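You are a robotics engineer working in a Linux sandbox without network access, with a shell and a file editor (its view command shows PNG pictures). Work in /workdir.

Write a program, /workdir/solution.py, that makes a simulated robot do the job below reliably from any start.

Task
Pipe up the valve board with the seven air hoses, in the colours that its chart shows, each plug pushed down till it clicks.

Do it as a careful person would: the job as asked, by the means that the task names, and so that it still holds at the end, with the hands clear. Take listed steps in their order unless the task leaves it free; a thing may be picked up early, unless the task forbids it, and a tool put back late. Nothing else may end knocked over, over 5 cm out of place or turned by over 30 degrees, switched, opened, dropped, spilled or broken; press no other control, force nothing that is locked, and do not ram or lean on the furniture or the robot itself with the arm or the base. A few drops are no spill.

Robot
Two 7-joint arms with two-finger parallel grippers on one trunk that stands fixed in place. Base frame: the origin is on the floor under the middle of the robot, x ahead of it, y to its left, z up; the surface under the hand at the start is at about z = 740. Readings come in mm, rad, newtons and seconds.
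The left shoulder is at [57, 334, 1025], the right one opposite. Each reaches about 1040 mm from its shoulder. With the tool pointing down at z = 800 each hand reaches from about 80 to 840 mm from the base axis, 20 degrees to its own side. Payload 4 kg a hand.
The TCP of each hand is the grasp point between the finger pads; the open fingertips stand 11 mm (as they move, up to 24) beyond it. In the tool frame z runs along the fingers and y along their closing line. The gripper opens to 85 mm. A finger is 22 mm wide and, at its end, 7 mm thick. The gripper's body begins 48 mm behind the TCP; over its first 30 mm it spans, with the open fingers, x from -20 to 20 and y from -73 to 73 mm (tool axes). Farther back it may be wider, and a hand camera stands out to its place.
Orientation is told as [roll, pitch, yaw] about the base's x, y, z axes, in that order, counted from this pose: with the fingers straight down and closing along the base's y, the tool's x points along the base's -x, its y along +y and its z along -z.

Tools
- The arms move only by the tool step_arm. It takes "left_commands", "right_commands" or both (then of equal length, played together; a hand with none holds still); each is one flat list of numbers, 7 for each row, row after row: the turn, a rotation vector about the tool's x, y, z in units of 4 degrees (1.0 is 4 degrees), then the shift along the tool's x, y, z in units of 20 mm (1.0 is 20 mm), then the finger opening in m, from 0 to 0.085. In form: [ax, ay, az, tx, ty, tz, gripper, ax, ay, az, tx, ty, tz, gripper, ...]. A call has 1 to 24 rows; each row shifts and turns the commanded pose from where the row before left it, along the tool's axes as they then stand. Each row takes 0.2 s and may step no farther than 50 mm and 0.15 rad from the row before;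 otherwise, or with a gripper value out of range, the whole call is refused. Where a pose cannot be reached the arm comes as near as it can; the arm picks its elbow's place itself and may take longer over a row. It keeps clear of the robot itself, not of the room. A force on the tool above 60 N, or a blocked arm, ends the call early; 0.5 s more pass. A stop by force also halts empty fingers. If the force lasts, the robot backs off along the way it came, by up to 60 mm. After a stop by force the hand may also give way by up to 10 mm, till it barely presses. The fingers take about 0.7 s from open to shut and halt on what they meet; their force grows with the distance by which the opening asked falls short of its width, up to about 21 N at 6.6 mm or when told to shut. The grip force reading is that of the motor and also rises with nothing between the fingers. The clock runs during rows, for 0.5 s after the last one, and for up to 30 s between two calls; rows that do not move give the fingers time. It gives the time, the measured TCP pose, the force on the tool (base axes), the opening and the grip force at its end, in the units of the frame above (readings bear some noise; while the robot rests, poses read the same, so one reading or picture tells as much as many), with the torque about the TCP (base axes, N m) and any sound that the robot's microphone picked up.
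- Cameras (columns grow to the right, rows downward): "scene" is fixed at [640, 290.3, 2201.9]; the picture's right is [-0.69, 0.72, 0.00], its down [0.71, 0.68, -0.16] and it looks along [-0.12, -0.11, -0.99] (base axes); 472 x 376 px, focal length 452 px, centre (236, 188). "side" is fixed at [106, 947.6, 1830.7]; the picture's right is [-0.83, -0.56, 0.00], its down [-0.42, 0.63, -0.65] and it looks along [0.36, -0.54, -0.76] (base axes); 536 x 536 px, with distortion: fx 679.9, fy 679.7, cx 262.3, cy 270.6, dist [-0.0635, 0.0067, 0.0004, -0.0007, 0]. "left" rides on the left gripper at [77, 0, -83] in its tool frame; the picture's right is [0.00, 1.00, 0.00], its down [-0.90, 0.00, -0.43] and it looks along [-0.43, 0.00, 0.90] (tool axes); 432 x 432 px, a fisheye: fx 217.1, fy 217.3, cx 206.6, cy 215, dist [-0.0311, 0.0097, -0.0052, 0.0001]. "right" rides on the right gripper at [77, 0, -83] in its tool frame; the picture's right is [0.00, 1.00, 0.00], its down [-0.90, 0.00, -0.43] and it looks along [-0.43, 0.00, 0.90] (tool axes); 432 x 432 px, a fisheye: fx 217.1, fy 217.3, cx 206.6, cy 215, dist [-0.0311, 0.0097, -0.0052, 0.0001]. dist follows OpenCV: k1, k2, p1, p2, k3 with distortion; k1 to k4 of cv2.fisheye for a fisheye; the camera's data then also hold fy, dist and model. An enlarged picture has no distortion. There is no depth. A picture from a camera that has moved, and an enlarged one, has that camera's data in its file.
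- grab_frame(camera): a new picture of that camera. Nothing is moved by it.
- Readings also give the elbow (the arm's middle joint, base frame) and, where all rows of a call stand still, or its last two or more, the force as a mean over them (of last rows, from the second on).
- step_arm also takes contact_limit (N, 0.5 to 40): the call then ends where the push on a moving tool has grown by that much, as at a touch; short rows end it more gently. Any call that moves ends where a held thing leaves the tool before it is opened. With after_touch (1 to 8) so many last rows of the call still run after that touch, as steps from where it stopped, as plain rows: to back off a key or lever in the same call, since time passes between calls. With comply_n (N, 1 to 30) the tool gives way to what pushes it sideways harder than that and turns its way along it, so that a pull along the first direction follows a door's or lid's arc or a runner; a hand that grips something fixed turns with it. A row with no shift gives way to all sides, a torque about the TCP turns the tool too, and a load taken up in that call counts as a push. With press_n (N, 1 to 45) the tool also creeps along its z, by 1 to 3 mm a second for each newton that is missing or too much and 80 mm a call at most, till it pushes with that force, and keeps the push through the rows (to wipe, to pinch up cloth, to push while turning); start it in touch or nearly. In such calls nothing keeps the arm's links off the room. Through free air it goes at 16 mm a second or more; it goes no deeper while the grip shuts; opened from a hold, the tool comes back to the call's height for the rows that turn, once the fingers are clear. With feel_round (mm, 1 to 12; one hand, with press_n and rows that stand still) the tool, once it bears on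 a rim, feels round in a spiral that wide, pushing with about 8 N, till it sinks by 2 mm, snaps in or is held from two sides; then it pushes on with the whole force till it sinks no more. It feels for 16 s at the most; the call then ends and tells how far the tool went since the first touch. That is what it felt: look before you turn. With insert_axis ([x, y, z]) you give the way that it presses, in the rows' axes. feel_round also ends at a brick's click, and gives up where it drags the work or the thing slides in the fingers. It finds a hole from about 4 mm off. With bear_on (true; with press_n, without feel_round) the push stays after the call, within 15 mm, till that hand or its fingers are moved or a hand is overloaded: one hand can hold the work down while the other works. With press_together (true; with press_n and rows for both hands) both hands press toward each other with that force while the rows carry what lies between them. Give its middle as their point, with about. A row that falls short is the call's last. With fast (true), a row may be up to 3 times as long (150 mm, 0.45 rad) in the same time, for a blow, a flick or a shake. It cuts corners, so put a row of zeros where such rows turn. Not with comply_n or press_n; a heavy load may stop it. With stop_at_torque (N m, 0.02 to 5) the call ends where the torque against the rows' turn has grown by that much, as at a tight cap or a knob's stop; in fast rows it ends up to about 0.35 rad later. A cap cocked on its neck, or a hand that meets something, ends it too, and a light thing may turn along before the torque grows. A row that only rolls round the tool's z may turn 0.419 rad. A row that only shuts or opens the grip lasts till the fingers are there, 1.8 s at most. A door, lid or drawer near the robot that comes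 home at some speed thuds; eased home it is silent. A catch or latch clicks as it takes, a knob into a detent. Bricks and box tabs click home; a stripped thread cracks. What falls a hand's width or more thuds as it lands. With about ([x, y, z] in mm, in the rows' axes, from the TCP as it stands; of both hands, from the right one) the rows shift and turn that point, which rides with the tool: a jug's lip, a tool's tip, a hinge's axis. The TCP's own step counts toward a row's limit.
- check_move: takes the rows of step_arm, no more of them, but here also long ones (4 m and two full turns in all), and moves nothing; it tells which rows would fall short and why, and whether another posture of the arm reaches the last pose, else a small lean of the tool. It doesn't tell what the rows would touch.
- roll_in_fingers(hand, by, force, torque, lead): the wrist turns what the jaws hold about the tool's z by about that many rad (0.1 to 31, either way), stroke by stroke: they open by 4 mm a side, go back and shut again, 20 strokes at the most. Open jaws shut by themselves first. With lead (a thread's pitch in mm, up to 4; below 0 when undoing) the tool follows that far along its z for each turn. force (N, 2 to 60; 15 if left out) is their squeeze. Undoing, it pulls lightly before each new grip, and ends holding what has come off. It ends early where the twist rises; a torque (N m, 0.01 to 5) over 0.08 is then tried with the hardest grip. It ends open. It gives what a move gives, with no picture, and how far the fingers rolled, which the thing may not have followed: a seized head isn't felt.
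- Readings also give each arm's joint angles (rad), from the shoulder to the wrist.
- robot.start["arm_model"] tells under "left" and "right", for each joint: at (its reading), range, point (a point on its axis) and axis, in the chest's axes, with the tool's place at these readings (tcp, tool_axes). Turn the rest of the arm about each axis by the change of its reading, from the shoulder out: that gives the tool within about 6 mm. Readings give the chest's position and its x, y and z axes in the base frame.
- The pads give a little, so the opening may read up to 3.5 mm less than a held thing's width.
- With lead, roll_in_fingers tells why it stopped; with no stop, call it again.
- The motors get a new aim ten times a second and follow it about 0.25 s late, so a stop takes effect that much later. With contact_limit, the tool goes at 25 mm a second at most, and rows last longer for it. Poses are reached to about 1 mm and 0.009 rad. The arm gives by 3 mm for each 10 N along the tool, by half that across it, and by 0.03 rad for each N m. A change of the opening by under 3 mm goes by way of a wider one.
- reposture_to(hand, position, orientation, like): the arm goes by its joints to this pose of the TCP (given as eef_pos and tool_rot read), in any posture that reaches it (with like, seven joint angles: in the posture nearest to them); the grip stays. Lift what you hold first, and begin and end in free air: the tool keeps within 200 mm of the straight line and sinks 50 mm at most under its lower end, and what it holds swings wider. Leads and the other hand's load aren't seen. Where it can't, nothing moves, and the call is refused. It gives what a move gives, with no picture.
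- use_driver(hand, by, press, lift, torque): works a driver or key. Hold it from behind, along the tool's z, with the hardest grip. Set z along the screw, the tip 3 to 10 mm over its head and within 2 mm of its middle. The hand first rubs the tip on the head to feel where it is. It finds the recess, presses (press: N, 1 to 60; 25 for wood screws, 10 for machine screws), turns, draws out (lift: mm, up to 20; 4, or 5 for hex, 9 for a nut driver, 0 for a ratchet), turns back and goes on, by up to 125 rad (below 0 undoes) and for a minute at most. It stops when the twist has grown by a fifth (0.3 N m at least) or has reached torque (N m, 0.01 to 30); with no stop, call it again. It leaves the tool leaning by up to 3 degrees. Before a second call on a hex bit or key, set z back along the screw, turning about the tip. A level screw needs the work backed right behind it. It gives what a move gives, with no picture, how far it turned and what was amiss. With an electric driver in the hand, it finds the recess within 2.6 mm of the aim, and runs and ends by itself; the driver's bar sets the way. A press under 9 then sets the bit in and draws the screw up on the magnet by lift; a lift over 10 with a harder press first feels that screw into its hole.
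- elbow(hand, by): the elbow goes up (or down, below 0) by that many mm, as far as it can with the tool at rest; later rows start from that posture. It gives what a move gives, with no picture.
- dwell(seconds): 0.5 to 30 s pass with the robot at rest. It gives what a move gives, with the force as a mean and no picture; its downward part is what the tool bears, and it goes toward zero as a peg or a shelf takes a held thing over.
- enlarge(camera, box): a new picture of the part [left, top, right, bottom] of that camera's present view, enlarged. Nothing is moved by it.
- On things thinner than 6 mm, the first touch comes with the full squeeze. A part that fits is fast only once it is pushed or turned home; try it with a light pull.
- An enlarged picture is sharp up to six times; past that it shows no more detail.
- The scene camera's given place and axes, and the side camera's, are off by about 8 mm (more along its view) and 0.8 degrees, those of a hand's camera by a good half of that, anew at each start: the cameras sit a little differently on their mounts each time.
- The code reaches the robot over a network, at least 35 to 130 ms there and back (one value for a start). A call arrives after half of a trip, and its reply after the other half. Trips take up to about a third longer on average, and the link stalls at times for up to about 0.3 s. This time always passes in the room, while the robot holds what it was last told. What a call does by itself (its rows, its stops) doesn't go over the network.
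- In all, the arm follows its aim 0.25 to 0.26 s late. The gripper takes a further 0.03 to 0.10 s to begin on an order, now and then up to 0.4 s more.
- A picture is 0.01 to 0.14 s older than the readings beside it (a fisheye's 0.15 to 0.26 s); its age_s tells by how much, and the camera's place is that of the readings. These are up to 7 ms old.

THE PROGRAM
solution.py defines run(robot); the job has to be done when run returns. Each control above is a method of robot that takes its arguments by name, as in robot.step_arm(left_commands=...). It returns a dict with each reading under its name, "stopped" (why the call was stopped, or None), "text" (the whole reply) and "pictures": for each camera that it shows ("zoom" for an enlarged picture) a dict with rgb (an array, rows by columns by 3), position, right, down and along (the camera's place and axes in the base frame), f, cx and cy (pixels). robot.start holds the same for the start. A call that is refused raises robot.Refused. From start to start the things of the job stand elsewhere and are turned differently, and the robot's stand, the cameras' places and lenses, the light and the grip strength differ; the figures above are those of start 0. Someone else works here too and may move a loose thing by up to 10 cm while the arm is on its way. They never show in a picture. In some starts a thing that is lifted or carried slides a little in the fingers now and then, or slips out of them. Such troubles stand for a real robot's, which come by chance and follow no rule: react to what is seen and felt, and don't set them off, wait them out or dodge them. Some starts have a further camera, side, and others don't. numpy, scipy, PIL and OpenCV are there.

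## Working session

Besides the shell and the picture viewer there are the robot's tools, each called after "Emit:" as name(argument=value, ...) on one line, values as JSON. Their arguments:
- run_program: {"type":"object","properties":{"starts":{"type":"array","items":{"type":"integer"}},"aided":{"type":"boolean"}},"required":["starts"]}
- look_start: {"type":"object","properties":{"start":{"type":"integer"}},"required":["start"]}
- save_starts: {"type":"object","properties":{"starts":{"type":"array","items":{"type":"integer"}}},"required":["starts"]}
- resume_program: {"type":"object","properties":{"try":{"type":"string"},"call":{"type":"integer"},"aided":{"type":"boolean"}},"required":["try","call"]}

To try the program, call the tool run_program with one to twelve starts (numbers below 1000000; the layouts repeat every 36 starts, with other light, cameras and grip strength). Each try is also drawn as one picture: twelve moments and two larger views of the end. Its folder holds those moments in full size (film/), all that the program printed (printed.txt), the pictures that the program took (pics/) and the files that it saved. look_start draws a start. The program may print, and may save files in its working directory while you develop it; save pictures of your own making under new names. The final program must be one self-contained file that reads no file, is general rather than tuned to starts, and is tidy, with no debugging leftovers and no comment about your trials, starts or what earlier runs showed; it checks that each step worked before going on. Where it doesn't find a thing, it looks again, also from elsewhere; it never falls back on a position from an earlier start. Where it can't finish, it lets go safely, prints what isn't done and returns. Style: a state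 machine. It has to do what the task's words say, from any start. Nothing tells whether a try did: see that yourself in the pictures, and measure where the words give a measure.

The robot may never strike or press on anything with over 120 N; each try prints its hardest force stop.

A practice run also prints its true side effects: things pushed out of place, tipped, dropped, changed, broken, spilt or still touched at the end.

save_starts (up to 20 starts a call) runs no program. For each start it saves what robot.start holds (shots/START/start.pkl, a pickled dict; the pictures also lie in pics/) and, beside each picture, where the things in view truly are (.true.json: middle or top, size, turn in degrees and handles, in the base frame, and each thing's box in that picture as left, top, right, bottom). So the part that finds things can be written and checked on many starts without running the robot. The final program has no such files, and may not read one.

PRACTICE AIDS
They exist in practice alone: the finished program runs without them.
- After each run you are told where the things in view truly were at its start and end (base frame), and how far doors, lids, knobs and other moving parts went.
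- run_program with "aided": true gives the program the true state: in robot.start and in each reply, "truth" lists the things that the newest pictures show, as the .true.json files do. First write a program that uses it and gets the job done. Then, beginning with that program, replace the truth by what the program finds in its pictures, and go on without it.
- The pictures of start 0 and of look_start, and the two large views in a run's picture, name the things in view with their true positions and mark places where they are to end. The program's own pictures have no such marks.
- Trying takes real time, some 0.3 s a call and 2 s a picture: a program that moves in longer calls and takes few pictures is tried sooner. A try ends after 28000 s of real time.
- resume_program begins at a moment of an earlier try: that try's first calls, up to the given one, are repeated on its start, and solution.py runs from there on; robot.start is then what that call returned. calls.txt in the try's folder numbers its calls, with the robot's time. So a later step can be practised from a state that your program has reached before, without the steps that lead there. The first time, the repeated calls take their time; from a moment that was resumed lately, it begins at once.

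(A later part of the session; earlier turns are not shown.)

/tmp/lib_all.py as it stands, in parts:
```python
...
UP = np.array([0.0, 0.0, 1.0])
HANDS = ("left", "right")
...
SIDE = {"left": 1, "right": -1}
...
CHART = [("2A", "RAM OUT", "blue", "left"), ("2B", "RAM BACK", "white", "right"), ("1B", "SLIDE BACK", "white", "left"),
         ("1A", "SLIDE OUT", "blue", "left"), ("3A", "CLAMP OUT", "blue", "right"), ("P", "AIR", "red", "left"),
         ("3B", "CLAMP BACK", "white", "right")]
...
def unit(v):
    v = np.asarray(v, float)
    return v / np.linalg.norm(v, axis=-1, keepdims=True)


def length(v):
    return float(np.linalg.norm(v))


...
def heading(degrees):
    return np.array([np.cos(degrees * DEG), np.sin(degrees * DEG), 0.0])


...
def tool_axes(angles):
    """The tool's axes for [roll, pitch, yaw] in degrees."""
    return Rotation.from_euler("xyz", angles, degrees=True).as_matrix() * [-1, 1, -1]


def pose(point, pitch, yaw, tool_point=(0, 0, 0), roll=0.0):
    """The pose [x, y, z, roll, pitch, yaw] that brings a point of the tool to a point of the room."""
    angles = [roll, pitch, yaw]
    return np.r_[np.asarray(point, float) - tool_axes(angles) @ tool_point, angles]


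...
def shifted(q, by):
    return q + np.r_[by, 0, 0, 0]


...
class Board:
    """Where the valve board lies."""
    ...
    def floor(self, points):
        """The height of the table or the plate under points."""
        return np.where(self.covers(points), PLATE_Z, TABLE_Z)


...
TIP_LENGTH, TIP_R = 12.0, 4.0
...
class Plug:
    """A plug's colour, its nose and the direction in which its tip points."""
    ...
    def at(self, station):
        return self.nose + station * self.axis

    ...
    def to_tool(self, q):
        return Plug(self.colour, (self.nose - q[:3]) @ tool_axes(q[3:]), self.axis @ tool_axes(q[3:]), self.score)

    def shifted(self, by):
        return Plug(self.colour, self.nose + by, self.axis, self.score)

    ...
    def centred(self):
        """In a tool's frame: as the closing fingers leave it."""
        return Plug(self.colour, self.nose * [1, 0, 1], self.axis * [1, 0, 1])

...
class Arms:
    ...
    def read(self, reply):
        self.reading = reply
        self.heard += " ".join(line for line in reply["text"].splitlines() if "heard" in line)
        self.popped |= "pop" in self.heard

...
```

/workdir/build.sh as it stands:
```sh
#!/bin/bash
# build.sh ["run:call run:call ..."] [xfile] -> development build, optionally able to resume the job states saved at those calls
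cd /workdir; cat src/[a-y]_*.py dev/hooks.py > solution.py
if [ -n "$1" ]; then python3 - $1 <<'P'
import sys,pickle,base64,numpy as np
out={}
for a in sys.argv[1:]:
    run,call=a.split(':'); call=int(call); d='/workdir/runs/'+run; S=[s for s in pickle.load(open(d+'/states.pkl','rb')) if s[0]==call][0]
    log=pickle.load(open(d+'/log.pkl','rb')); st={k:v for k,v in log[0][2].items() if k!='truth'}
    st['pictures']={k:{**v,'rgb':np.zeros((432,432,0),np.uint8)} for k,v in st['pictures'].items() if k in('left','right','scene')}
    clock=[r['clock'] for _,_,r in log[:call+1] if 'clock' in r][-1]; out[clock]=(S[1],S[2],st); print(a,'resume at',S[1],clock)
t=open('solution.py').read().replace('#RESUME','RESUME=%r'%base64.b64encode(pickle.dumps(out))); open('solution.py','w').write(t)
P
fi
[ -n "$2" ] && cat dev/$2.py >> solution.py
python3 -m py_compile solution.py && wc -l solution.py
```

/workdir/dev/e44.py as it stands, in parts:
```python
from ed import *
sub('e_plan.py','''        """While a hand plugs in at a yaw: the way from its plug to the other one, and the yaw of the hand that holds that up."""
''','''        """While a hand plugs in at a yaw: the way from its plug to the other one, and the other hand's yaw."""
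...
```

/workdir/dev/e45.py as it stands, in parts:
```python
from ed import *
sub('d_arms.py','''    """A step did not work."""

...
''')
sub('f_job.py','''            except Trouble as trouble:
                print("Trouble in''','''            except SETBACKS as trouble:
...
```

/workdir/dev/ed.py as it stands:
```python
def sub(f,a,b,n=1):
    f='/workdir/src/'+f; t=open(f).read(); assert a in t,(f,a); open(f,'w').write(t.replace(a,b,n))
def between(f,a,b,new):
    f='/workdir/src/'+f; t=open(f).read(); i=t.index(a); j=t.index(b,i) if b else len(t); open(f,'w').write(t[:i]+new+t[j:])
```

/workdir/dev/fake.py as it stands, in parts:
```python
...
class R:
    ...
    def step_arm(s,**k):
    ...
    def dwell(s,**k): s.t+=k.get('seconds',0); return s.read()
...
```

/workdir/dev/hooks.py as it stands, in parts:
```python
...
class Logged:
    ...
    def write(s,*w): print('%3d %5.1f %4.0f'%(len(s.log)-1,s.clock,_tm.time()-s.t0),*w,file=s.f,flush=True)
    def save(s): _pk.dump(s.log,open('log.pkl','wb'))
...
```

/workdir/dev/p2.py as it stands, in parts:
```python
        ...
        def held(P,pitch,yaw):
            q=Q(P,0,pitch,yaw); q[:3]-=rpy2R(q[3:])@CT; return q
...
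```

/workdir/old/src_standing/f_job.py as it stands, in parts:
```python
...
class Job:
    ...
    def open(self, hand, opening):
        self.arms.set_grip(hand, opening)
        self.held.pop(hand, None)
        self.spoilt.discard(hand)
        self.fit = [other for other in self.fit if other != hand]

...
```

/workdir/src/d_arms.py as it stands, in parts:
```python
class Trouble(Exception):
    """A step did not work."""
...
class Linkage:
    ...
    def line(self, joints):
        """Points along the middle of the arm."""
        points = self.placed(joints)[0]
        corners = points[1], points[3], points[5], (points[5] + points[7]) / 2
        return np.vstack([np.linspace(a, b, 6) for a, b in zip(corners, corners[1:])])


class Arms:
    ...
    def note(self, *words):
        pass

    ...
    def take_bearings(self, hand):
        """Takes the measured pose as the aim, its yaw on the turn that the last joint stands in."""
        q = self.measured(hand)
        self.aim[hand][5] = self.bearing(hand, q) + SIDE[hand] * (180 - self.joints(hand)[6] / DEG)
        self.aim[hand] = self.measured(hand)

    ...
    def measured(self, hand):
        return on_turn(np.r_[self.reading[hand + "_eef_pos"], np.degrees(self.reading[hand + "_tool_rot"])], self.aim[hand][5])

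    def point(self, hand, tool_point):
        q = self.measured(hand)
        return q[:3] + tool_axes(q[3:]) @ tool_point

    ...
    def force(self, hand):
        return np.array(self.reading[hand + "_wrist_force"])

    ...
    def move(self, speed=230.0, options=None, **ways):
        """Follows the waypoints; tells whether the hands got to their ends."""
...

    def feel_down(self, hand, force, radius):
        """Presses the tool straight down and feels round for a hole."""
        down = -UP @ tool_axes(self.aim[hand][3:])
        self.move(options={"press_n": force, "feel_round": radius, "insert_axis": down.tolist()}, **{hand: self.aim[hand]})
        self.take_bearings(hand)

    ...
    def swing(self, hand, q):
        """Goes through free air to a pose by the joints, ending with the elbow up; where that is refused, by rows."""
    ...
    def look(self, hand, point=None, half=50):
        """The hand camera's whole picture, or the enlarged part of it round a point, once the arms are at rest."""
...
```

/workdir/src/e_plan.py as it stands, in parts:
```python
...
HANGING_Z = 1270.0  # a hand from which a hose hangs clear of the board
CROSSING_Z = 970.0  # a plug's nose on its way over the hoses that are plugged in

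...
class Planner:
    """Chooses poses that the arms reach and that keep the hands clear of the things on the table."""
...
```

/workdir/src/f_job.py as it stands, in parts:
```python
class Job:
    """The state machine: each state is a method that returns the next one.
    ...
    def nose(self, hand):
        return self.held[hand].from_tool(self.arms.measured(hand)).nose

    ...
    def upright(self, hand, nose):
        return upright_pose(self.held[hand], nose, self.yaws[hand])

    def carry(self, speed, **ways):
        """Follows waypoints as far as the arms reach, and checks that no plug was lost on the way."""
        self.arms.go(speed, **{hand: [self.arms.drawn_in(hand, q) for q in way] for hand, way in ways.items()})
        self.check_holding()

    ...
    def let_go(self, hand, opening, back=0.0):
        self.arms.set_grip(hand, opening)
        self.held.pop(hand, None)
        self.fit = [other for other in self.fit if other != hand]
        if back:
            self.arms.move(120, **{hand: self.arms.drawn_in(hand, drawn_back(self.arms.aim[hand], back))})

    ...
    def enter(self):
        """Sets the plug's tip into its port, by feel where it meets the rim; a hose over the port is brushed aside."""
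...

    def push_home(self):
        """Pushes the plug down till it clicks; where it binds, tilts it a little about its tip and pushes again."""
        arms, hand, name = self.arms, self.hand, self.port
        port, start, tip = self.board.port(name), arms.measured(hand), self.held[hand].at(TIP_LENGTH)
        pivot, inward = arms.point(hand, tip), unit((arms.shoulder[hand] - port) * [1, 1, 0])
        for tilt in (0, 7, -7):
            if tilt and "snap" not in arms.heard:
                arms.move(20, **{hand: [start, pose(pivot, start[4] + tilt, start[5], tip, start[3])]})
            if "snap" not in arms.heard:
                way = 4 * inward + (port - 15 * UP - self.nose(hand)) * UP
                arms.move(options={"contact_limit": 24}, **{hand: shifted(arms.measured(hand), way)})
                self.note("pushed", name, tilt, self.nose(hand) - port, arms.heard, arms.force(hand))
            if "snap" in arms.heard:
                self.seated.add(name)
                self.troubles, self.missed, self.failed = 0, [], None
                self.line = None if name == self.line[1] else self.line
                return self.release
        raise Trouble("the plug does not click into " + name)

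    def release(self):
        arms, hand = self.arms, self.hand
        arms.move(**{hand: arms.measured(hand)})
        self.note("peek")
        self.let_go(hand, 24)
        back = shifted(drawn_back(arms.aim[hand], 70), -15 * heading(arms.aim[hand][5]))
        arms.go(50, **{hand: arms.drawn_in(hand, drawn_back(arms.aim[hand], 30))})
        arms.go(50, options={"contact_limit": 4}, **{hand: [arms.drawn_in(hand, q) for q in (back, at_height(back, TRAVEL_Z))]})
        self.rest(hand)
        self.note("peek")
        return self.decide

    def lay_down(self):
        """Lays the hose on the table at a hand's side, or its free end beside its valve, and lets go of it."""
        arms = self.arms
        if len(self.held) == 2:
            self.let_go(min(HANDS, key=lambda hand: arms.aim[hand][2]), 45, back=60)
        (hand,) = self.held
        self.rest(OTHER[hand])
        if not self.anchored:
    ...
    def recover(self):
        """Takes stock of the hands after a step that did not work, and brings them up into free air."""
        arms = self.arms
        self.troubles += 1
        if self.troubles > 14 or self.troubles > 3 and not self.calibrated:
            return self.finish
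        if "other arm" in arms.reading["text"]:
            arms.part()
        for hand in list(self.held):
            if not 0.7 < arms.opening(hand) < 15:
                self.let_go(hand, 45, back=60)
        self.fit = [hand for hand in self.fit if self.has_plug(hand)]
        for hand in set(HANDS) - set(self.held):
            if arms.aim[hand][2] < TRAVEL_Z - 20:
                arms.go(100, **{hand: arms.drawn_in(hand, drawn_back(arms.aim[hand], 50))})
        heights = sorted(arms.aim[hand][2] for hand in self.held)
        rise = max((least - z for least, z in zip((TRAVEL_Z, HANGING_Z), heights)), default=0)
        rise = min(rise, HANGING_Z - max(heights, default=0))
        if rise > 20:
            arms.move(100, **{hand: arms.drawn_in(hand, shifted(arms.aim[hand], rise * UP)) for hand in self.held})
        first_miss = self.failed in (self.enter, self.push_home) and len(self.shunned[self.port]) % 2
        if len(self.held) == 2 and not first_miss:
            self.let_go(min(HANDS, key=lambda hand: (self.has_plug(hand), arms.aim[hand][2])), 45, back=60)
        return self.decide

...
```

View /workdir/v/m.png

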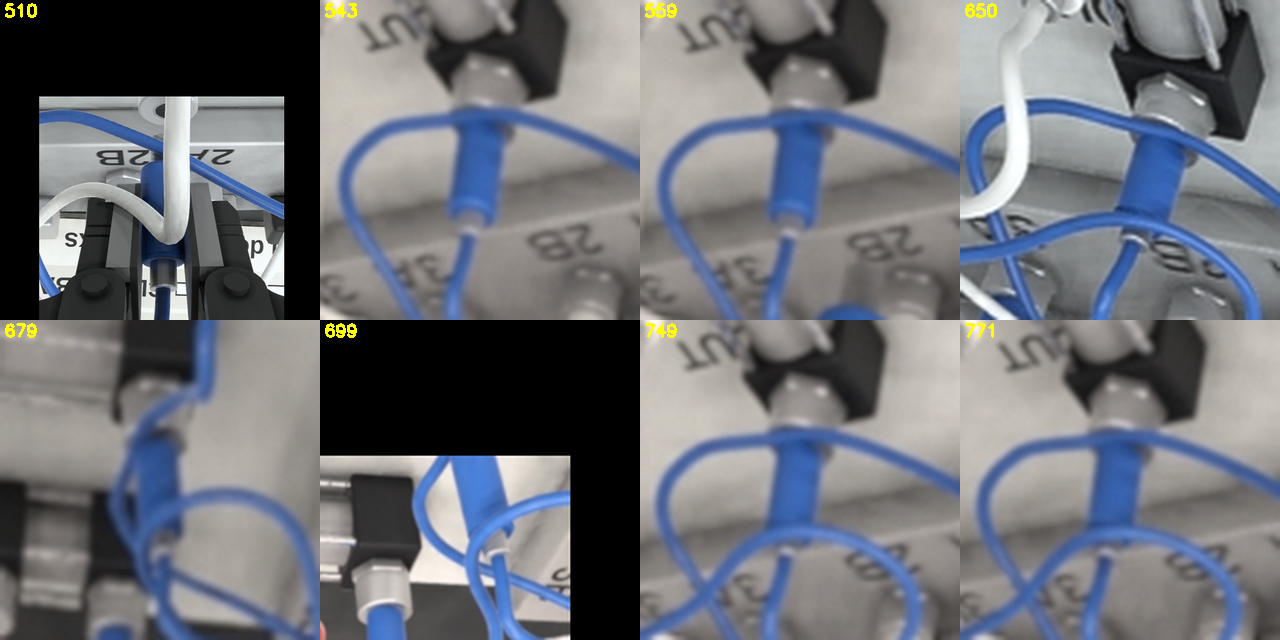

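```bash
cd /workdir && cat > dev/q2.py <<'P'
import glob,re,numpy as np
rows=[]
for f in sorted(glob.glob('/workdir/runs/03[38]_*/notes.txt')+glob.glob('/workdir/runs/040_*/notes.txt')):
    cur={}
    for l in open(f):
        m=re.match(r' *(\d+) +\S+ +\d+ (entered|felt|pushed) (.+?) (-?\d+ )?\[([^\]]*)\](.*)',l)
        if not m: continue
        v=np.array(m[5].split(),float); k=m[2]
        F=re.search(r'\[([^\]]*)\]',m[6]); F=np.array(F[1].split(),float) if F else None
        if k=='entered': cur=dict(run=f.split('/')[-2],call=int(m[1]),port=m[3],e=v,eF=F,st='True' in m[6],n=cur.get('n',0)+1 if 'p' not in cur else 1); rows.append(cur)
        elif k=='felt': cur['f']=v
        elif 'p' not in cur: cur['p']=v; cur['snap']='snap' in m[6]; cur['pF']=F
import pickle; pickle.dump(rows,open('/tmp/ins.pkl','wb'))
def h(name,x): 
    x=np.array(x); b=np.arange(np.floor(x.min()),x.max()+1,1); print(name,len(x),' '.join('%d:%d'%(a,c) for a,c in zip(b,np.histogram(x,np.r_[b,b[-1]+1])[0]) if c))
h('entered, not stopped',[r['e'][2] for r in rows if not r['st']])
h('entered, stopped',[r['e'][2] for r in rows if r['st']])
h('felt z',[r['f'][2] for r in rows if 'f' in r])
h('felt drop',[r['e'][2]-r['f'][2] for r in rows if 'f' in r])
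h('pushed z',[r['p'][2] for r in rows if 'p' in r])
for r in rows:
    if ('p' in r and not r['snap']) or r['n']>1: print(r['run'],r['call'],r['port'],r['n'],r['e'],r['eF'],r.get('f'),r.get('p'),r.get('snap'))
P
./py dev/q2.py
```

```text
Traceback (most recent call last):
  File "/workdir/dev/q2.py", line 16, in <module>
    h('entered, not stopped',[r['e'][2] for r in rows if not r['st']])
    ~^^^^^^^^^^^^^^^^^^^^^^^^^^^^^^^^^^^^^^^^^^^^^^^^^^^^^^^^^^^^^^^^^
  File "/workdir/dev/q2.py", line 15, in h
    x=np.array(x); b=np.arange(np.floor(x.min()),x.max()+1,1); print(name,len(x),' '.join('%d:%d'%(a,c) for a,c in zip(b,np.histogram(x,np.r_[b,b[-1]+1])[0]) if c))
                                        ~~~~~^^
ValueError: zero-size array to reduction operation minimum which has no identity
```

```bash
cd /workdir && grep -E " (entered|felt|pushed) " runs/040_start55/notes.txt | head -5;  grep -E " (entered|felt|pushed) " runs/033_start56/notes.txt | head -3
```

```text
108 161.8  206 entered 2A [-0.2  0.3  7.2] [ 0.9 -0.3 -2.1] True
109 163.2  208 pushed 2A 0 [-0.3  0.4 -0.2] heard: snap [-1.7  0.6 16.5]
123 192.6  243 entered RAM OUT [-0.7 -0.2  7.2] [ 1.2  0.9 -3. ] True
124 194.1  246 pushed RAM OUT 0 [-0.5 -0.2 -0.3] heard: snap [ 0.4  0.5 15.4]
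239 327.6  460 entered 2B [ 0.2 -0.2  7.5] [ 0.6  0.2 -2.6] True
111 169.8  175 entered 2A [-0.1  0.2 10.1] [-1.3  1.6 -0.1] True
112 178.4  185 felt 2A [-0.4  0.5  4.7]
113 179.9  187 pushed 2A 0 [-0.2  0.4 -0. ] heard: snap [-1.7  0.9 21.5]
```

```bash
cd /workdir && sed -i "s/    x=np.array(x); b=/    if not len(x): return\n    x=np.array(x); b=/" dev/q2.py && ./py dev/q2.py
```

```text
entered, stopped 511 6:24 7:138 8:73 9:76 10:112 11:67 12:13 13:4 14:2 15:1 16:1
felt z 347 1:3 2:10 3:72 4:170 5:75 6:10 7:2 8:2 9:1 10:1 11:1
felt drop 347 1:1 2:2 3:30 4:69 5:122 6:83 7:31 8:6 10:1 11:1 12:1
pushed z 505 -9:1 -7:2 -6:7 -5:3 -4:3 -3:3 -2:10 -1:293 0:166 1:9 2:4 3:3 6:1
033_start49 244 2B 1 [ 0.  -0.7 10.4] [-1.5 -2.2  0.2] [0.7 2.  2.8] [1.2 4.4 1.2] False
033_start50 824 CLAMP BACK 1 [ 0.3 -1.2 11.2] [-0.4  0.7  0.4] [-0.6  1.1  5.4] [-0.9  1.4  3.6] False
033_start56 371 SLIDE BACK 2 [-0.3  0.2 14.1] [-0.7 -0.4  0.6] [-7.9  0.5  5.9] None None
033_start56 379 SLIDE BACK 3 [ 0.4 -0.5 13.7] [-0.8  0.3 -0.3] [ 5.5 -1.1  1.7] [ 8.7 -0.7  0.2] False
033_start56 393 SLIDE BACK 1 [-0.9 -1.  12.8] [-0.1  0.5  0.4] [ 4.3 -1.6  1. ] [ 6.5 -2.5 -0.3] False
033_start56 415 SLIDE BACK 2 [ 1.2  0.3 13.7] [0.8 0.8 0.7] [8.6 5.6 9.1] None None
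033_start56 423 SLIDE BACK 3 [-0.3  1.2 11.6] [-1.   0.5  0.1] [-7.   0.5  3.6] None None
033_start56 432 SLIDE BACK 4 [ 1.2 -0.3 11.3] [-0.9 -0.4 -0.3] [0.9 0.  7.7] [1.6 0.1 6. ] False
033_start62 258 2B 1 [-0.3 -0.6  7.6] [-0.5 -1.3 -0.7] None [-0.2 -0.6  3.3] False
038_start39 807 CLAMP BACK 1 [ 0.9 -0.7 10.8] [-0.4  0.3  0. ] [-2.6  0.6  5.4] [-2.4  0.5  1.3] False
038_start48 345 SLIDE BACK 1 [ 0.1  0.7 10.5] [-0.7 -0.3  0.7] [-2.2  0.7  4.9] [-2.3  0.6  2.4] False
038_start85 138 RAM OUT 2 [ 0.9 -0.1 11.5] [1.7 0.7 1.9] [1.6 0.8 8.5] [ 1.1  0.5 -0. ] True
038_start85 554 3A 1 [-0.2 -0.6 10.3] [ 0.   0.3 -1.4] [-0.5 -1.1  5.4] [-0.2 -1.   2.2] False
040_start57 366 1B 1 [0.  0.6 7.9] [ 0.5  2.  -0.6] None [0.1 0.2 3.7] False
040_start65 843 3B 1 [ 0.  -0.1  8.7] [0.5 0.6 0.1] [-0.1  1.5  3.8] [0.4 4.7 2. ] False
040_start71 275 RAM BACK 1 [ 0.2 -0.2 10.5] [-0.2 -0.6  1.2] [-2.3 -0.8  5.1] [-2.1 -0.5  1.2] False
```

```bash
cd /workdir && cat > dev/x10.py <<'P'
def run(robot):
    arms_start=robot.start
    def show(r):
        g=robot.grab_frame(camera='left'); p=np.array(r['left_eef_pos'])
        T=[t for t in g.get('truth',[]) if t['name']=='blue hose plug']
        t=min(T,key=lambda t:length(np.array(t['centre'])-p)) if T else None
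        print(np.round(p[2],1),np.round(r['left_wrist_force'],1),r['left_opening'],t and (np.round(t['centre'],1),t.get('tilt')),[l for l in r['text'].splitlines() if 'heard' in l])
    r=robot.dwell(seconds=0.5); show(r)
    for i in range(12):
        d=(UP*1.5)@tool_axes(np.degrees(r['left_tool_rot']))/20
        r=robot.step_arm(left_commands=[0,0,0,*map(float,d),0.0]); show(r)
        if 'pop' in r['text']: break
P
./build.sh "" x10
```

```text
1830 solution.py
```

Emit:
resume_program(try="040_start55", call=109, aided=true)

```text
start 55: the program ran to its end; ended at 174 s after 26 calls; force stops 0; side effects: ah blue1 a is still touched; ah blue1 b is still touched; picture: runs/042_start55/film.png
truly, at the start (base frame, mm): red air hose middle [374.0, 399.0, 743.0]; red hose plug middle [342.0, 290.0, 746.0], turned 173.0 degrees; red hose plug middle [382.0, 286.0, 746.0], turned -6.0 degrees; blue air hose middle [446.0, 363.0, 743.0]; blue hose plug middle [437.0, 249.0, 746.0], turned -175.0 degrees; blue hose plug middle [477.0, 253.0, 746.0], turned 6.0 degrees; blue air hose middle [521.0, -370.0, 744.0]; blue hose plug middle [499.0, -255.0, 746.0], turned 4.0 degrees; blue hose plug middle [537.0, -261.0, 746.0], turned 2.0 degrees; blue air hose middle [625.0, 369.0, 743.0]; blue hose plug middle [663.0, 262.0, 746.0], turned -151.0 degrees; blue hose plug middle [698.0, 282.0, 746.0], turned 30.0 degrees; white air hose middle [317.0, -331.0, 743.0]; white hose plug middle [359.0, -226.0, 746.0], turned -32.0 degrees; white hose plug middle [393.0, -247.0, 746.0], turned -32.0 degrees; white air hose middle [538.0, 375.0, 743.0]
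truly, at the end (base frame, mm): red air hose middle [374.0, 399.0, 743.0]; red hose plug middle [342.0, 290.0, 746.0], turned 173.0 degrees; red hose plug middle [382.0, 286.0, 746.0], turned -6.0 degrees; blue air hose middle [573.0, -41.0, 968.0]; blue hose plug middle [528.0, -54.0, 1044.0], turned 96.0 degrees; blue hose plug middle [604.0, 10.0, 800.0], turned 166.0 degrees; blue air hose middle [521.0, -370.0, 744.0]; blue hose plug middle [499.0, -255.0, 746.0], turned 4.0 degrees; blue hose plug middle [537.0, -261.0, 746.0], turned 2.0 degrees; blue air hose middle [625.0, 369.0, 743.0]; blue hose plug middle [663.0, 262.0, 746.0], turned -151.0 degrees; blue hose plug middle [698.0, 282.0, 746.0], turned 30.0 degrees; white air hose middle [317.0, -331.0, 743.0]; white hose plug middle [359.0, -226.0, 746.0], turned -32.0 degrees; white hose plug middle [393.0, -247.0, 746.0], turned -32.0 degrees; white air hose middle [538.0, 375.0, 743.0]
820.1 [-1.4  0.8 16.4] 12.4 (array([604.,  10., 799.]), 0) []
820.1 [-0.7  0.6 15.1] 12.4 (array([604.,  10., 799.]), 0) []
820.1 [ 0.6  0.3 12.2] 12.4 (array([604.,  10., 799.]), 0) []
820.1 [0.7 0.1 9.8] 12.4 (array([604.,  10., 799.]), 0) []
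820.1 [ 1.  -0.9  7.7] 12.4 (array([604.,  10., 799.]), 0) []
820.2 [ 3.1 -0.5  6.1] 12.4 (array([604.,  10., 799.]), 0) []
820.2 [ 3.  -2.1  3.9] 12.4 (array([604.,  10., 799.]), 0) []
820.2 [ 2.9 -3.2  1.2] 12.4 (array([604.,  10., 799.]), 0) []
820.2 [ 3.6 -3.5 -1.3] 12.4 (array([604.,  10., 800.]), 0) []
820.2 [ 5.4 -5.  -4.5] 12.4 (array([604.,  10., 800.]), 0) []
820.2 [ 5.3 -4.3 -6. ] 12.4 (array([604.,  10., 800.]), 0) []
820.3 [ 7.  -6.2 -9. ] 12.4 (array([604.,  10., 800.]), 0) []
820.8 [ 6.3 -4.3 -9.5] 12.4 (array([604.,  10., 800.]), 0) []
```

```bash
cd /workdir && cp old/final_041.py solution.py && wc -l solution.py
```

```text
1717 solution.py
```

```bash
cd /workdir && awk '$1>=444 && $1<=459' runs/041_start111/calls.txt | tr '\n' ';'; cat > dev/x11.py <<'P'
def run(robot):
    P=np.array([555,-110,810.]); hand=min(HANDS,key=lambda h:length(np.array(robot.start[h+'_eef_pos'])-P))
    def show(r,w=''):
        g=robot.grab_frame(camera=hand); p=np.array(r[hand+'_eef_pos'])
        T=[t for t in g.get('truth',[]) if t['name']=='blue hose plug']
        t=min(T,key=lambda t:length(np.array(t['centre'])-P)) if T else None
        print(w,np.round(p,1),np.round(r[hand+'_wrist_force'],1),np.round(r[hand+'_wrist_torque'],2),r[hand+'_opening'],t and (*map(int,t['centre']),t.get('tilt')),[l for l in r['text'].splitlines() if 'heard' in l])
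    print(hand,[l for l in robot.start['text'].splitlines() if 'heard' in l])
    r=robot.dwell(seconds=0.5); show(r); robot.enlarge(camera=hand,box=[157,100,257,200])
    for i in range(7):
        d=(UP*2.4)@tool_axes(np.degrees(r[hand+'_tool_rot']))/20
        r=robot.step_arm(**{hand+'_commands':[0,0,0,*map(float,d),0.0]}); show(r)
        if 'pop' in r['text']: break
P
./build.sh "" x11
```

```text
444 687.0 s enlarge;445 688.4 s step_arm;446 691.1 s step_arm;447 693.7 s step_arm;448 694.8 s dwell;449 694.8 s enlarge;450 695.9 s step_arm;451 696.7 s step_arm;452 698.0 s step_arm;453 699.4 s step_arm;454 700.2 s step_arm;455 701.1 s step_arm;456 702.7 s step_arm;457 709.5 s step_arm;458 718.7 s reposture_to;459 720.3 s step_arm;1831 solution.py
```

Emit:
resume_program(try="041_start111", call=453, aided=true)

```text
start 111: the program ran to its end; ended at 706 s after 17 calls; force stops 0; side effects: ah blue5 a is still touched; ah blue5 b is still touched; picture: runs/043_start111/film.png
truly, at the start (base frame, mm): red air hose middle [393.0, 251.0, 743.0]; red hose plug middle [413.0, 140.0, 746.0], turned -161.0 degrees; red hose plug middle [450.0, 153.0, 746.0], turned 20.0 degrees; blue air hose middle [539.0, 287.0, 743.0]; blue hose plug middle [501.0, 180.0, 746.0], turned 170.0 degrees; blue hose plug middle [540.0, 173.0, 746.0], turned -9.0 degrees; blue air hose middle [569.0, -469.0, 743.0]; blue hose plug middle [527.0, -363.0, 746.0], turned -169.0 degrees; blue hose plug middle [566.0, -355.0, 746.0], turned 12.0 degrees; blue air hose middle [672.0, 273.0, 743.0]; blue hose plug middle [675.0, 159.0, 746.0], turned -168.0 degrees; blue hose plug middle [714.0, 168.0, 746.0], turned -169.0 degrees; white air hose middle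 [470.0, -433.0, 743.0]; white hose plug middle [403.0, -340.0, 746.0], turned -155.0 degrees; white hose plug middle [439.0, -323.0, 746.0], turned -155.0 degrees; white air hose middle [611.0, 318.0, 743.0]
truly, at the end (base frame, mm): red air hose middle [393.0, 251.0, 743.0]; red hose plug middle [413.0, 140.0, 746.0], turned -161.0 degrees; red hose plug middle [450.0, 153.0, 746.0], turned 20.0 degrees; blue air hose middle [587.0, -108.0, 849.0]; blue hose plug middle [654.0, -90.0, 800.0], turned 87.0 degrees; blue hose plug middle [555.0, -10.0, 810.0], turned 63.0 degrees; blue air hose middle [569.0, -469.0, 743.0]; blue hose plug middle [527.0, -363.0, 746.0], turned -169.0 degrees; blue hose plug middle [566.0, -355.0, 746.0], turned 12.0 degrees; blue air hose middle [653.0, -29.0, 977.0]; blue hose plug middle [654.0, 11.0, 800.0], turned 82.0 degrees; blue hose plug middle [579.0, -55.0, 1045.0], turned 89.0 degrees; white air hose middle [574.0, -50.0, 825.0]; white hose plug middle [469.0, -9.0, 810.0], turned 102.0 degrees; white hose plug middle [654.0, -130.0, 800.0], turned 13.0 degrees; white air hose middle [597.0, -113.0, 856.0]
left ['heard: snap']
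 [653.7  20.7 821. ] [-1.1  0.  14.8] [-0.1  0.1 -0. ] 12.7 (555, -10, 810, 1) []
 [653.7  20.7 821. ] [-0.4 -1.1 11.3] [-0.1  0.   0. ] 12.7 (555, -10, 810, 1) []
 [653.7  20.7 821. ] [ 2.1 -2.   8.3] [-0.1 -0.1  0. ] 12.7 (555, -10, 810, 1) []
 [653.7  20.6 821. ] [ 2.7 -3.2  3.1] [-0.1 -0.1  0. ] 12.7 (555, -10, 810, 1) []
 [653.7  20.6 821. ] [ 3.6 -3.2  1.1] [-0.1 -0.2  0. ] 12.7 (555, -10, 810, 1) []
 [653.7  20.5 821. ] [ 4.  -3.9 -1.9] [-0.1 -0.2  0.1] 12.7 (555, -10, 810, 1) []
 [653.6  20.5 821.1] [ 5.4 -5.  -6.7] [-0.1 -0.2  0.1] 12.7 (555, -10, 810, 1) []
 [653.5  20.5 821.2] [ 7.1 -4.2 -8. ] [-0.1 -0.3  0.1] 12.7 (555, -10, 810, 1) []
```

```bash
cd /workdir && cp old/final_041.py solution.py
```

```text
(no output)
```

```bash
cd /workdir && cmp solution.py old/final_041.py && echo final-in-place; awk '$1>=458 && $1<=480' runs/041_start111/calls.txt | tr '\n' ';'
```

```text
final-in-place
458 718.7 s reposture_to;459 720.3 s step_arm;460 722.9 s step_arm;461 723.9 s dwell;462 724.0 s enlarge;463 725.0 s step_arm;464 725.8 s step_arm;465 726.9 s step_arm;466 729.6 s step_arm;467 731.3 s step_arm;468 732.1 s step_arm;469 733.0 s step_arm;470 734.7 s step_arm;471 741.0 s step_arm;472 744.5 s reposture_to;473 745.6 s dwell;474 745.6 s grab_frame;475 749.0 s step_arm;476 750.0 s dwell;477 750.1 s enlarge;478 751.6 s step_arm;479 752.7 s dwell;480 752.7 s enlarge;
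```

```bash
cd /workdir && cat > dev/x11.py <<'P'
def run(robot):
    P=np.array([555,-110,810.]); hand=min(HANDS,key=lambda h:length(np.array(robot.start[h+'_eef_pos'])-P))
    def show(r,w=''):
        g=robot.grab_frame(camera=hand); p=np.array(r[hand+'_eef_pos'])
        T=[t for t in g.get('truth',[]) if t['name']=='blue hose plug']
        t=min(T,key=lambda t:length(np.array(t['centre'])-P)) if T else None
        print(w,np.round(p,1),np.round(r[hand+'_wrist_force'],1),np.round(r[hand+'_wrist_torque'],2),r[hand+'_opening'],t and (*map(int,t['centre']),t.get('tilt')),[l for l in r['text'].splitlines() if 'heard' in l])
    def step(r,d,grip=0.0,**k):
        d=np.array(d)@tool_axes(np.degrees(r[hand+'_tool_rot']))/20
        return robot.step_arm(**{hand+'_commands':[0,0,0,*map(float,d),grip]},**k)
    def zoom(): robot.enlarge(camera=hand,box=[157,150,257,250])
    r=robot.start; show(r,'felt'); zoom()
    inward=unit((np.array([57,334*SIDE[hand],0])-P)*[1,1,0])
    r=step(r,4*inward-19.5*UP,contact_limit=24); show(r,'pushed'); zoom()
    for i in range(7):
        r=step(r,UP*2.4); show(r)
        if 'pop' in r['text']: break
    zoom()
P
./build.sh "" x11
```

```text
1836 solution.py
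```

Emit:
resume_program(try="041_start111", call=466, aided=true)

```text
start 111: the program ran to its end; ended at 737 s after 20 calls; force stops 0; side effects: ah blue5 b is still touched; ah white4 is still touched; picture: runs/044_start111/film.png
truly, at the start (base frame, mm): red air hose middle [393.0, 251.0, 743.0]; red hose plug middle [413.0, 140.0, 746.0], turned -161.0 degrees; red hose plug middle [450.0, 153.0, 746.0], turned 20.0 degrees; blue air hose middle [539.0, 287.0, 743.0]; blue hose plug middle [501.0, 180.0, 746.0], turned 170.0 degrees; blue hose plug middle [540.0, 173.0, 746.0], turned -9.0 degrees; blue air hose middle [569.0, -469.0, 743.0]; blue hose plug middle [527.0, -363.0, 746.0], turned -169.0 degrees; blue hose plug middle [566.0, -355.0, 746.0], turned 12.0 degrees; blue air hose middle [672.0, 273.0, 743.0]; blue hose plug middle [675.0, 159.0, 746.0], turned -168.0 degrees; blue hose plug middle [714.0, 168.0, 746.0], turned -169.0 degrees; white air hose middle [470.0, -433.0, 743.0]; white hose plug middle [403.0, -340.0, 746.0], turned -155.0 degrees; white hose plug middle [439.0, -323.0, 746.0], turned -155.0 degrees; white air hose middle [611.0, 318.0, 743.0]
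truly, at the end (base frame, mm): red air hose middle [393.0, 251.0, 743.0]; red hose plug middle [413.0, 140.0, 746.0], turned -161.0 degrees; red hose plug middle [450.0, 153.0, 746.0], turned 20.0 degrees; blue air hose middle [585.0, -103.0, 826.0]; blue hose plug middle [654.0, -90.0, 800.0], turned 87.0 degrees; blue hose plug middle [555.0, -10.0, 810.0], turned 63.0 degrees; blue air hose middle [569.0, -469.0, 743.0]; blue hose plug middle [527.0, -363.0, 746.0], turned -169.0 degrees; blue hose plug middle [566.0, -355.0, 746.0], turned 12.0 degrees; blue air hose middle [655.0, -89.0, 858.0]; blue hose plug middle [654.0, 11.0, 800.0], turned 82.0 degrees; blue hose plug middle [556.0, -110.0, 813.0], turned 79.0 degrees; white air hose middle [574.0, -50.0, 823.0]; white hose plug middle [469.0, -9.0, 810.0], turned 102.0 degrees; white hose plug middle [654.0, -130.0, 800.0], turned 13.0 degrees; white air hose middle [593.0, -111.0, 842.0]
felt [ 544.5 -110.2  837.4] [-0.1  0.1  0.1] [ 0.  -0.1  0. ] 12.9 (556, -110, 816, 4) []
pushed [ 544.4 -110.5  832.5] [-1.2 -1.4 22.2] [ 0.  -0.1 -0. ] 12.9 (557, -110, 811, 5) ['heard: snap']
 [ 544.4 -110.5  832.4] [ 1.1  0.1 17.6] [-0.  -0.2 -0. ] 12.9 (557, -110, 811, 5) []
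 [ 544.6 -110.4  832.5] [ 0.7  0.  16.1] [ 0.  -0.1  0. ] 12.9 (557, -110, 811, 5) []
 [ 544.5 -110.4  832.5] [ 3.7  0.3 11.4] [ 0.  -0.2  0. ] 12.9 (557, -110, 811, 5) []
 [ 544.6 -110.5  832.7] [3.9 1.9 7.5] [ 0.1 -0.2 -0. ] 12.9 (557, -110, 811, 5) []
 [ 544.6 -110.4  833. ] [6.1 1.  3.9] [ 0.1 -0.2  0. ] 12.9 (557, -110, 811, 5) []
 [ 544.7 -110.4  833.1] [ 5.1  2.3 -0.2] [ 0.1 -0.2  0. ] 12.9 (557, -110, 812, 5) []
 [ 544.2 -110.5  834.6] [ 5.3  2.6 -1.1] [ 0.1 -0.2  0. ] 12.9 (556, -110, 813, 4) []
```

```bash
cd /workdir && cp old/final_041.py solution.py; ls runs/044_start111/pics | grep zoom.png | tail -4
```

```text
519_zoom.png
522_zoom.png
538_zoom.png
```

```bash
cd /workdir && python3 - <<'P'
t=open('dev/x11.py').read()
t=t[:t.index("    for i in range(7)")]+'''    r=step(r,UP*14); show(r)
    for i in range(9):
        r=step(r,UP*2); show(r)
        if 'pop' in r['text'] or r[hand+'_wrist_force'][2]<-9: break
    zoom()
'''
open('dev/x11.py','w').write(t)
from PIL import Image
o=Image.new('RGB',(1200,400))
for i,n in enumerate((519,522,538)): o.paste(Image.open('runs/044_start111/pics/%d_zoom.png'%n).convert('RGB').resize((400,400)),(400*i,0))
o.save('v/m.png')
P
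./build.sh "" x11
```

```text
1837 solution.py
```

Emit:
resume_program(try="041_start111", call=466, aided=true)

```text
start 111: the program ran to its end; ended at 736 s after 16 calls; force stops 0; side effects: ah blue5 b is still touched; ah blue1 is still touched; ah white4 is still touched; picture: runs/045_start111/film.png
truly, at the start (base frame, mm): red air hose middle [393.0, 251.0, 743.0]; red hose plug middle [413.0, 140.0, 746.0], turned -161.0 degrees; red hose plug middle [450.0, 153.0, 746.0], turned 20.0 degrees; blue air hose middle [539.0, 287.0, 743.0]; blue hose plug middle [501.0, 180.0, 746.0], turned 170.0 degrees; blue hose plug middle [540.0, 173.0, 746.0], turned -9.0 degrees; blue air hose middle [569.0, -469.0, 743.0]; blue hose plug middle [527.0, -363.0, 746.0], turned -169.0 degrees; blue hose plug middle [566.0, -355.0, 746.0], turned 12.0 degrees; blue air hose middle [672.0, 273.0, 743.0]; blue hose plug middle [675.0, 159.0, 746.0], turned -168.0 degrees; blue hose plug middle [714.0, 168.0, 746.0], turned -169.0 degrees; white air hose middle [470.0, -433.0, 743.0]; white hose plug middle [403.0, -340.0, 746.0], turned -155.0 degrees; white hose plug middle [439.0, -323.0, 746.0], turned -155.0 degrees; white air hose middle [611.0, 318.0, 743.0]
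truly, at the end (base frame, mm): red air hose middle [393.0, 251.0, 743.0]; red hose plug middle [413.0, 140.0, 746.0], turned -161.0 degrees; red hose plug middle [450.0, 153.0, 746.0], turned 20.0 degrees; blue air hose middle [585.0, -103.0, 827.0]; blue hose plug middle [654.0, -90.0, 800.0], turned 87.0 degrees; blue hose plug middle [555.0, -10.0, 810.0], turned 63.0 degrees; blue air hose middle [569.0, -469.0, 743.0]; blue hose plug middle [527.0, -363.0, 746.0], turned -169.0 degrees; blue hose plug middle [566.0, -355.0, 746.0], turned 12.0 degrees; blue air hose middle [654.0, -89.0, 857.0]; blue hose plug middle [654.0, 11.0, 800.0], turned 82.0 degrees; blue hose plug middle [556.0, -110.0, 819.0], turned 78.0 degrees; white air hose middle [574.0, -50.0, 823.0]; white hose plug middle [469.0, -9.0, 810.0], turned 102.0 degrees; white hose plug middle [654.0, -130.0, 800.0], turned 13.0 degrees; white air hose middle [592.0, -111.0, 843.0]
felt [ 544.5 -110.2  837.4] [-0.1  0.1  0.1] [ 0.  -0.1  0. ] 12.9 (556, -110, 816, 4) []
pushed [ 544.4 -110.5  832.5] [-1.2 -1.4 22.2] [ 0.  -0.1 -0. ] 12.9 (557, -110, 811, 5) ['heard: snap']
 [ 544.3 -110.5  833.6] [ 6.2  2.1 -2.9] [ 0.1 -0.3  0. ] 12.9 (556, -110, 812, 4) []
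 [ 544.4 -110.5  834.1] [ 5.7  1.5 -2. ] [ 0.1 -0.2  0. ] 12.9 (557, -110, 813, 4) []
 [ 543.9 -110.4  835.5] [ 4.1  1.8 -3.1] [ 0.1 -0.2  0. ] 12.9 (556, -110, 814, 3) []
 [ 543.8 -110.5  837.5] [ 3.5  3.  -4.4] [ 0.1 -0.2  0.1] 12.9 (556, -110, 816, 3) []
 [ 543.6 -110.5  840.7] [4.1 1.6 0. ] [ 0.1 -0.2  0. ] 12.9 (556, -110, 819, 3) ['heard: pop']
```

```bash
cd /workdir && cp old/final_041.py solution.py
```

```text
(no output)
```

View /workdir/v/m.png

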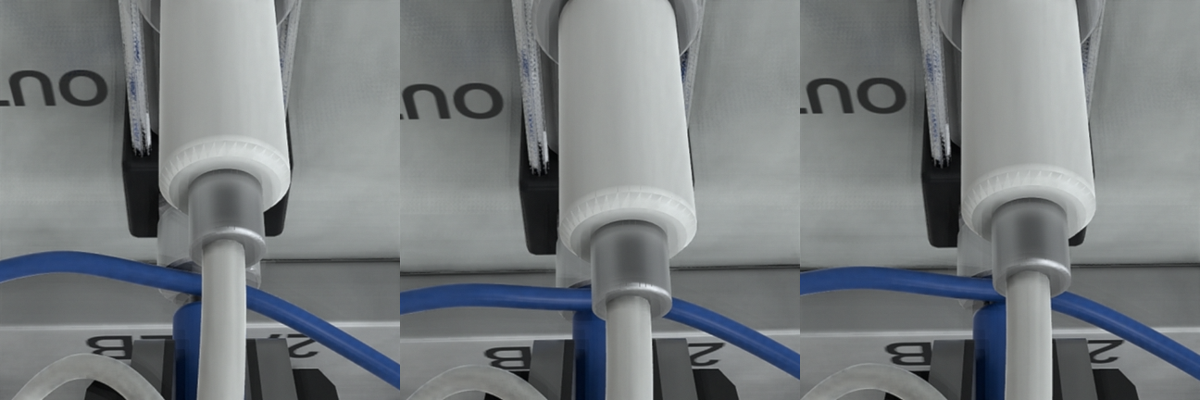

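Emit:
save_starts(starts=[111])

```text
shots/111: start.pkl, pics/000_scene.true.json, pics/000_right.true.json, pics/000_left.true.json, pics/000_side.true.json
```

```bash
cd /workdir && rm -rf old/src_041 && cp -r src old/src_041 && cat > dev/e46.py <<'P'
from ed import *
between('f_job.py','''    def push_home(self):''','''        self.note("peek")
        self.let_go(hand, 24)''','''    def push_home(self):
        """Pushes the plug down till it clicks; where it binds, tilts it a little about its tip and pushes again."""
        arms, hand, name = self.arms, self.hand, self.port
        port, start, tip = self.board.port(name), arms.measured(hand), self.held[hand].at(TIP_LENGTH)
        pivot = arms.point(hand, tip)
        for tilt in (0, 7, -7):
            if tilt and "snap" not in arms.heard:
                arms.move(20, **{hand: [start, pose(pivot, start[4] + tilt, start[5], tip, start[3])]})
            if "snap" not in arms.heard:
                way = (self.nose(hand)[2] - port[2] + 15) * arms.pressing_way(hand)
                arms.move(options={"contact_limit": 24}, **{hand: shifted(arms.measured(hand), way)})
                self.note("pushed", name, tilt, self.nose(hand) - port, arms.heard, arms.force(hand))
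            if "snap" in arms.heard:
                return self.tug
        raise Trouble("the plug does not click into " + name)

    def tug(self):
        """Tries the plug with a light pull. One that gives has a hose caught under it, and is drawn out again."""
        arms, hand, name = self.arms, self.hand, self.port
        home, popped = arms.measured(hand)[2], arms.popped
        for _ in range(8):
            lacking = TUG + arms.force(hand)[2]
            if lacking < 1.5:
                break
            arms.move(**{hand: shifted(arms.aim[hand], -0.5 * lacking * arms.pressing_way(hand))})
            self.note("tug", name, arms.measured(hand)[2] - home, arms.force(hand))
            if arms.measured(hand)[2] > home + 2:
                arms.move(30, **{hand: shifted(arms.measured(hand), 20 * UP)})
                arms.popped = popped
                raise Trouble("the plug does not hold in " + name)
        self.seated.add(name)
        self.troubles, self.missed, self.failed = 0, [], None
        self.line = None if name == self.line[1] else self.line
        return self.release

    def release(self):
        arms, hand = self.arms, self.hand
''')
sub('f_job.py','self.failed in (self.enter, self.push_home)','self.failed in (self.enter, self.push_home, self.tug)')
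sub('d_arms.py','''    def feel_down(self''','''    def pressing_way(self, hand):
        """The step, for each mm down, that presses straight down, as the arm gives outward under a load."""
        return 0.2 * unit((self.shoulder[hand] - self.aim[hand][:3]) * [1, 1, 0]) - UP

    def feel_down(self''')
sub('e_plan.py','''CROSSING_Z = 970.0''','''TUG = 6.0  # N: the pull that a plug has to stand once it has clicked
CROSSING_Z = 970.0''')
P
./py dev/e46.py; cat > dev/h111.py <<'P'
# writes dev/x12.py: harness for 041_start111 resumed at call 466, with the body from dev/body.py
import pickle,base64,numpy as np
st=pickle.load(open('/workdir/shots/111/start.pkl','rb')); st={k:v for k,v in st.items() if k!='truth'}
st['pictures']={k:{**v,'rgb':np.zeros((432,432,0),np.uint8)} for k,v in st['pictures'].items() if k in('left','right','scene')}
open('/workdir/dev/x12.py','w').write('''
def run(robot):
    import base64
    robot=Logged(robot); robot.states=[]; real=robot.start; robot.start=_pk.loads(base64.b64decode(%r)); job=Job(robot); arms=job.arms; arms.reading=real
    for h in HANDS: arms.take_bearings(h)
    job.board=Board(654,-90,0); job.planner=Planner(arms,job.board,job.seated); job.calibrated=True; arms.wall_y=-700
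    job.seated|={p for l in CHART[:3] for p in l[:2]}|{'1A'}; job.line=CHART[3]; hand=job.hand='right'; job.fit=[hand]; arms.grip[hand]=0; arms.grip['left']=24
    q=arms.measured(hand); job.held[hand]=Plug('blue',(555.2,-110,804.3),(-0.06,0,-1)).to_tool(q).centred(); job.yaws[hand]=q[5]; job.shunned['SLIDE OUT']=[q[5]]; port=job.board.port('SLIDE OUT')
    def see(w):
        v=arms.look('left',port+12*UP,36); T=[t for t in robot.truth if t['name']=='blue hose plug']; t=min(T,key=lambda t:length(np.array(t['centre'])-port))
        from PIL import Image; see.n+=1; Image.fromarray(v.rgb).save('s%%02d_%%s.png'%%(see.n,w)); print(w,*map(int,t['centre']),t.get('tilt'),np.round(arms.force(hand)))
    see.n=0
    arms.swing('left',pose((545,45,905),-30,270))
    try:
%s
    except Exception: print(_tb.format_exc()[-400:])
'''%(base64.b64encode(pickle.dumps(st)),''.join('        '+l for l in open('/workdir/dev/body.py'))))
P
cat > dev/body.py <<'P'
see('felt'); job.push_home(); see('pushed')
try: job.tug(); print('held')
except Trouble as t: print(t)
see('out')
job.carry(40,**{hand:[job.upright(hand,port+40*UP)]}); see('high')
for k,b in enumerate((0,180)):
    side=port+18*heading(job.yaws[hand]+b)
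    job.carry(40,**{hand:[job.upright(hand,p) for p in (side+25*UP,side+14*UP,1.6*port-0.6*side+14*UP)]}); see('swept%d'%b)
    job.carry(40,**{hand:[job.upright(hand,port+15*UP)]}); see('back')
    job.enter(); see('in'); job.push_home()
    try: job.tug(); print('held'); see('held'); break
    except Trouble as t: print(t); job.carry(40,**{hand:[job.upright(hand,port+25*UP)]}); see('out')
P
cat > dev/sm.py <<'P'
import sys,glob,numpy as np,cv2
from PIL import Image
d=sorted(glob.glob('/workdir/runs/*_start*'))[-1]; S=int(sys.argv[1]) if len(sys.argv)>1 else 260; C=int(sys.argv[2]) if len(sys.argv)>2 else 5; T=[]
for f in sorted(glob.glob(d+'/s[0-9]*.png')):
    a=np.array(Image.open(f).convert('RGB').resize((S,S),Image.LANCZOS)); cv2.putText(a,f.split('/')[-1][1:-4],(4,14),0,0.45,(255,255,0),1); T.append(a)
while len(T)%C: T.append(0*T[0])
Image.fromarray(np.vstack([np.hstack(T[i:i+C]) for i in range(0,len(T),C)])).save('/workdir/v/m.png'); print(d)
P
```

```text
(no output)
```

```bash
cd /workdir && ./py dev/h111.py && ./build.sh "" x12
```

```text
1866 solution.py
```

Emit:
resume_program(try="041_start111", call=466, aided=true)

```text
start 111: the program ran to its end; ended at 758 s after 21 calls; force stops 0; side effects: ah blue5 b is still touched; ah blue1 is still touched; ah white4 is still touched; picture: runs/047_start111/film.png
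truly, at the start (base frame, mm): red air hose middle [393.0, 251.0, 743.0]; red hose plug middle [413.0, 140.0, 746.0], turned -161.0 degrees; red hose plug middle [450.0, 153.0, 746.0], turned 20.0 degrees; blue air hose middle [539.0, 287.0, 743.0]; blue hose plug middle [501.0, 180.0, 746.0], turned 170.0 degrees; blue hose plug middle [540.0, 173.0, 746.0], turned -9.0 degrees; blue air hose middle [569.0, -469.0, 743.0]; blue hose plug middle [527.0, -363.0, 746.0], turned -169.0 degrees; blue hose plug middle [566.0, -355.0, 746.0], turned 12.0 degrees; blue air hose middle [672.0, 273.0, 743.0]; blue hose plug middle [675.0, 159.0, 746.0], turned -168.0 degrees; blue hose plug middle [714.0, 168.0, 746.0], turned -169.0 degrees; white air hose middle [470.0, -433.0, 743.0]; white hose plug middle [403.0, -340.0, 746.0], turned -155.0 degrees; white hose plug middle [439.0, -323.0, 746.0], turned -155.0 degrees; white air hose middle [611.0, 318.0, 743.0]
truly, at the end (base frame, mm): red air hose middle [393.0, 251.0, 743.0]; red hose plug middle [413.0, 140.0, 746.0], turned -161.0 degrees; red hose plug middle [450.0, 153.0, 746.0], turned 20.0 degrees; blue air hose middle [580.0, -104.0, 834.0]; blue hose plug middle [654.0, -90.0, 800.0], turned 87.0 degrees; blue hose plug middle [555.0, -10.0, 810.0], turned 63.0 degrees; blue air hose middle [569.0, -469.0, 743.0]; blue hose plug middle [527.0, -363.0, 746.0], turned -169.0 degrees; blue hose plug middle [566.0, -355.0, 746.0], turned 12.0 degrees; blue air hose middle [651.0, -90.0, 860.0]; blue hose plug middle [654.0, 10.0, 800.0], turned 82.0 degrees; blue hose plug middle [556.0, -110.0, 824.0], turned 78.0 degrees; white air hose middle [574.0, -50.0, 824.0]; white hose plug middle [469.0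, -9.0, 810.0], turned 102.0 degrees; white hose plug middle [654.0, -130.0, 800.0], turned 13.0 degrees; white air hose middle [584.0, -113.0, 846.0]
felt 556 -110 816 4 [-1.  1. -0.]
pushed 557 -110 810 7 [-2.  1.  1.]
held
out 557 -110 810 7 [-2.  3. -9.]
high 556 -110 850 4 [ 1.  0. -0.]
swept0 546 -111 823 4 [ 1. -0. -1.]
back 556 -110 824 4 [ 0. -0.  0.]
n.py", line 1862, in run
    job.enter(); see('in'); job.push_home()
    ~~~~~~~~~^^
  File "solution.py", line 1637, in enter
    arms, hand, name = self.arms, self.hand, self.port
                                             ^^^^^^^^^
  File "solution.py", line 1230, in port
    return self.line[self.anchored]
           ~~~~~~~~~^^^^^^^^^^^^^^^
TypeError: 'NoneType' object is not subscriptable
```

```bash
cd /workdir && cp old/final_041.py solution.py; ./py dev/sm.py; grep -E "tug|pushed|entered|felt|heard" $(ls -d runs/*_start111 | tail -1)/notes.txt | sed -E 's/ +/ /g' | cut -d' ' -f5- | cut -c1-90
```

```text
/workdir/runs/047_start111
pushed SLIDE OUT 0 [0.6 0. 1.4] [0.5 0.9 2.5]
>> heard: snap
pushed SLIDE OUT 7 [-1. -0. 0.1] heard: snap [-2. 1.7 -0.7]
tug SLIDE OUT 0.1 [-2.9 0.3 -3.4]
tug SLIDE OUT 0.2 [-2.1 1.7 -7.9]
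>> heard: pop
```

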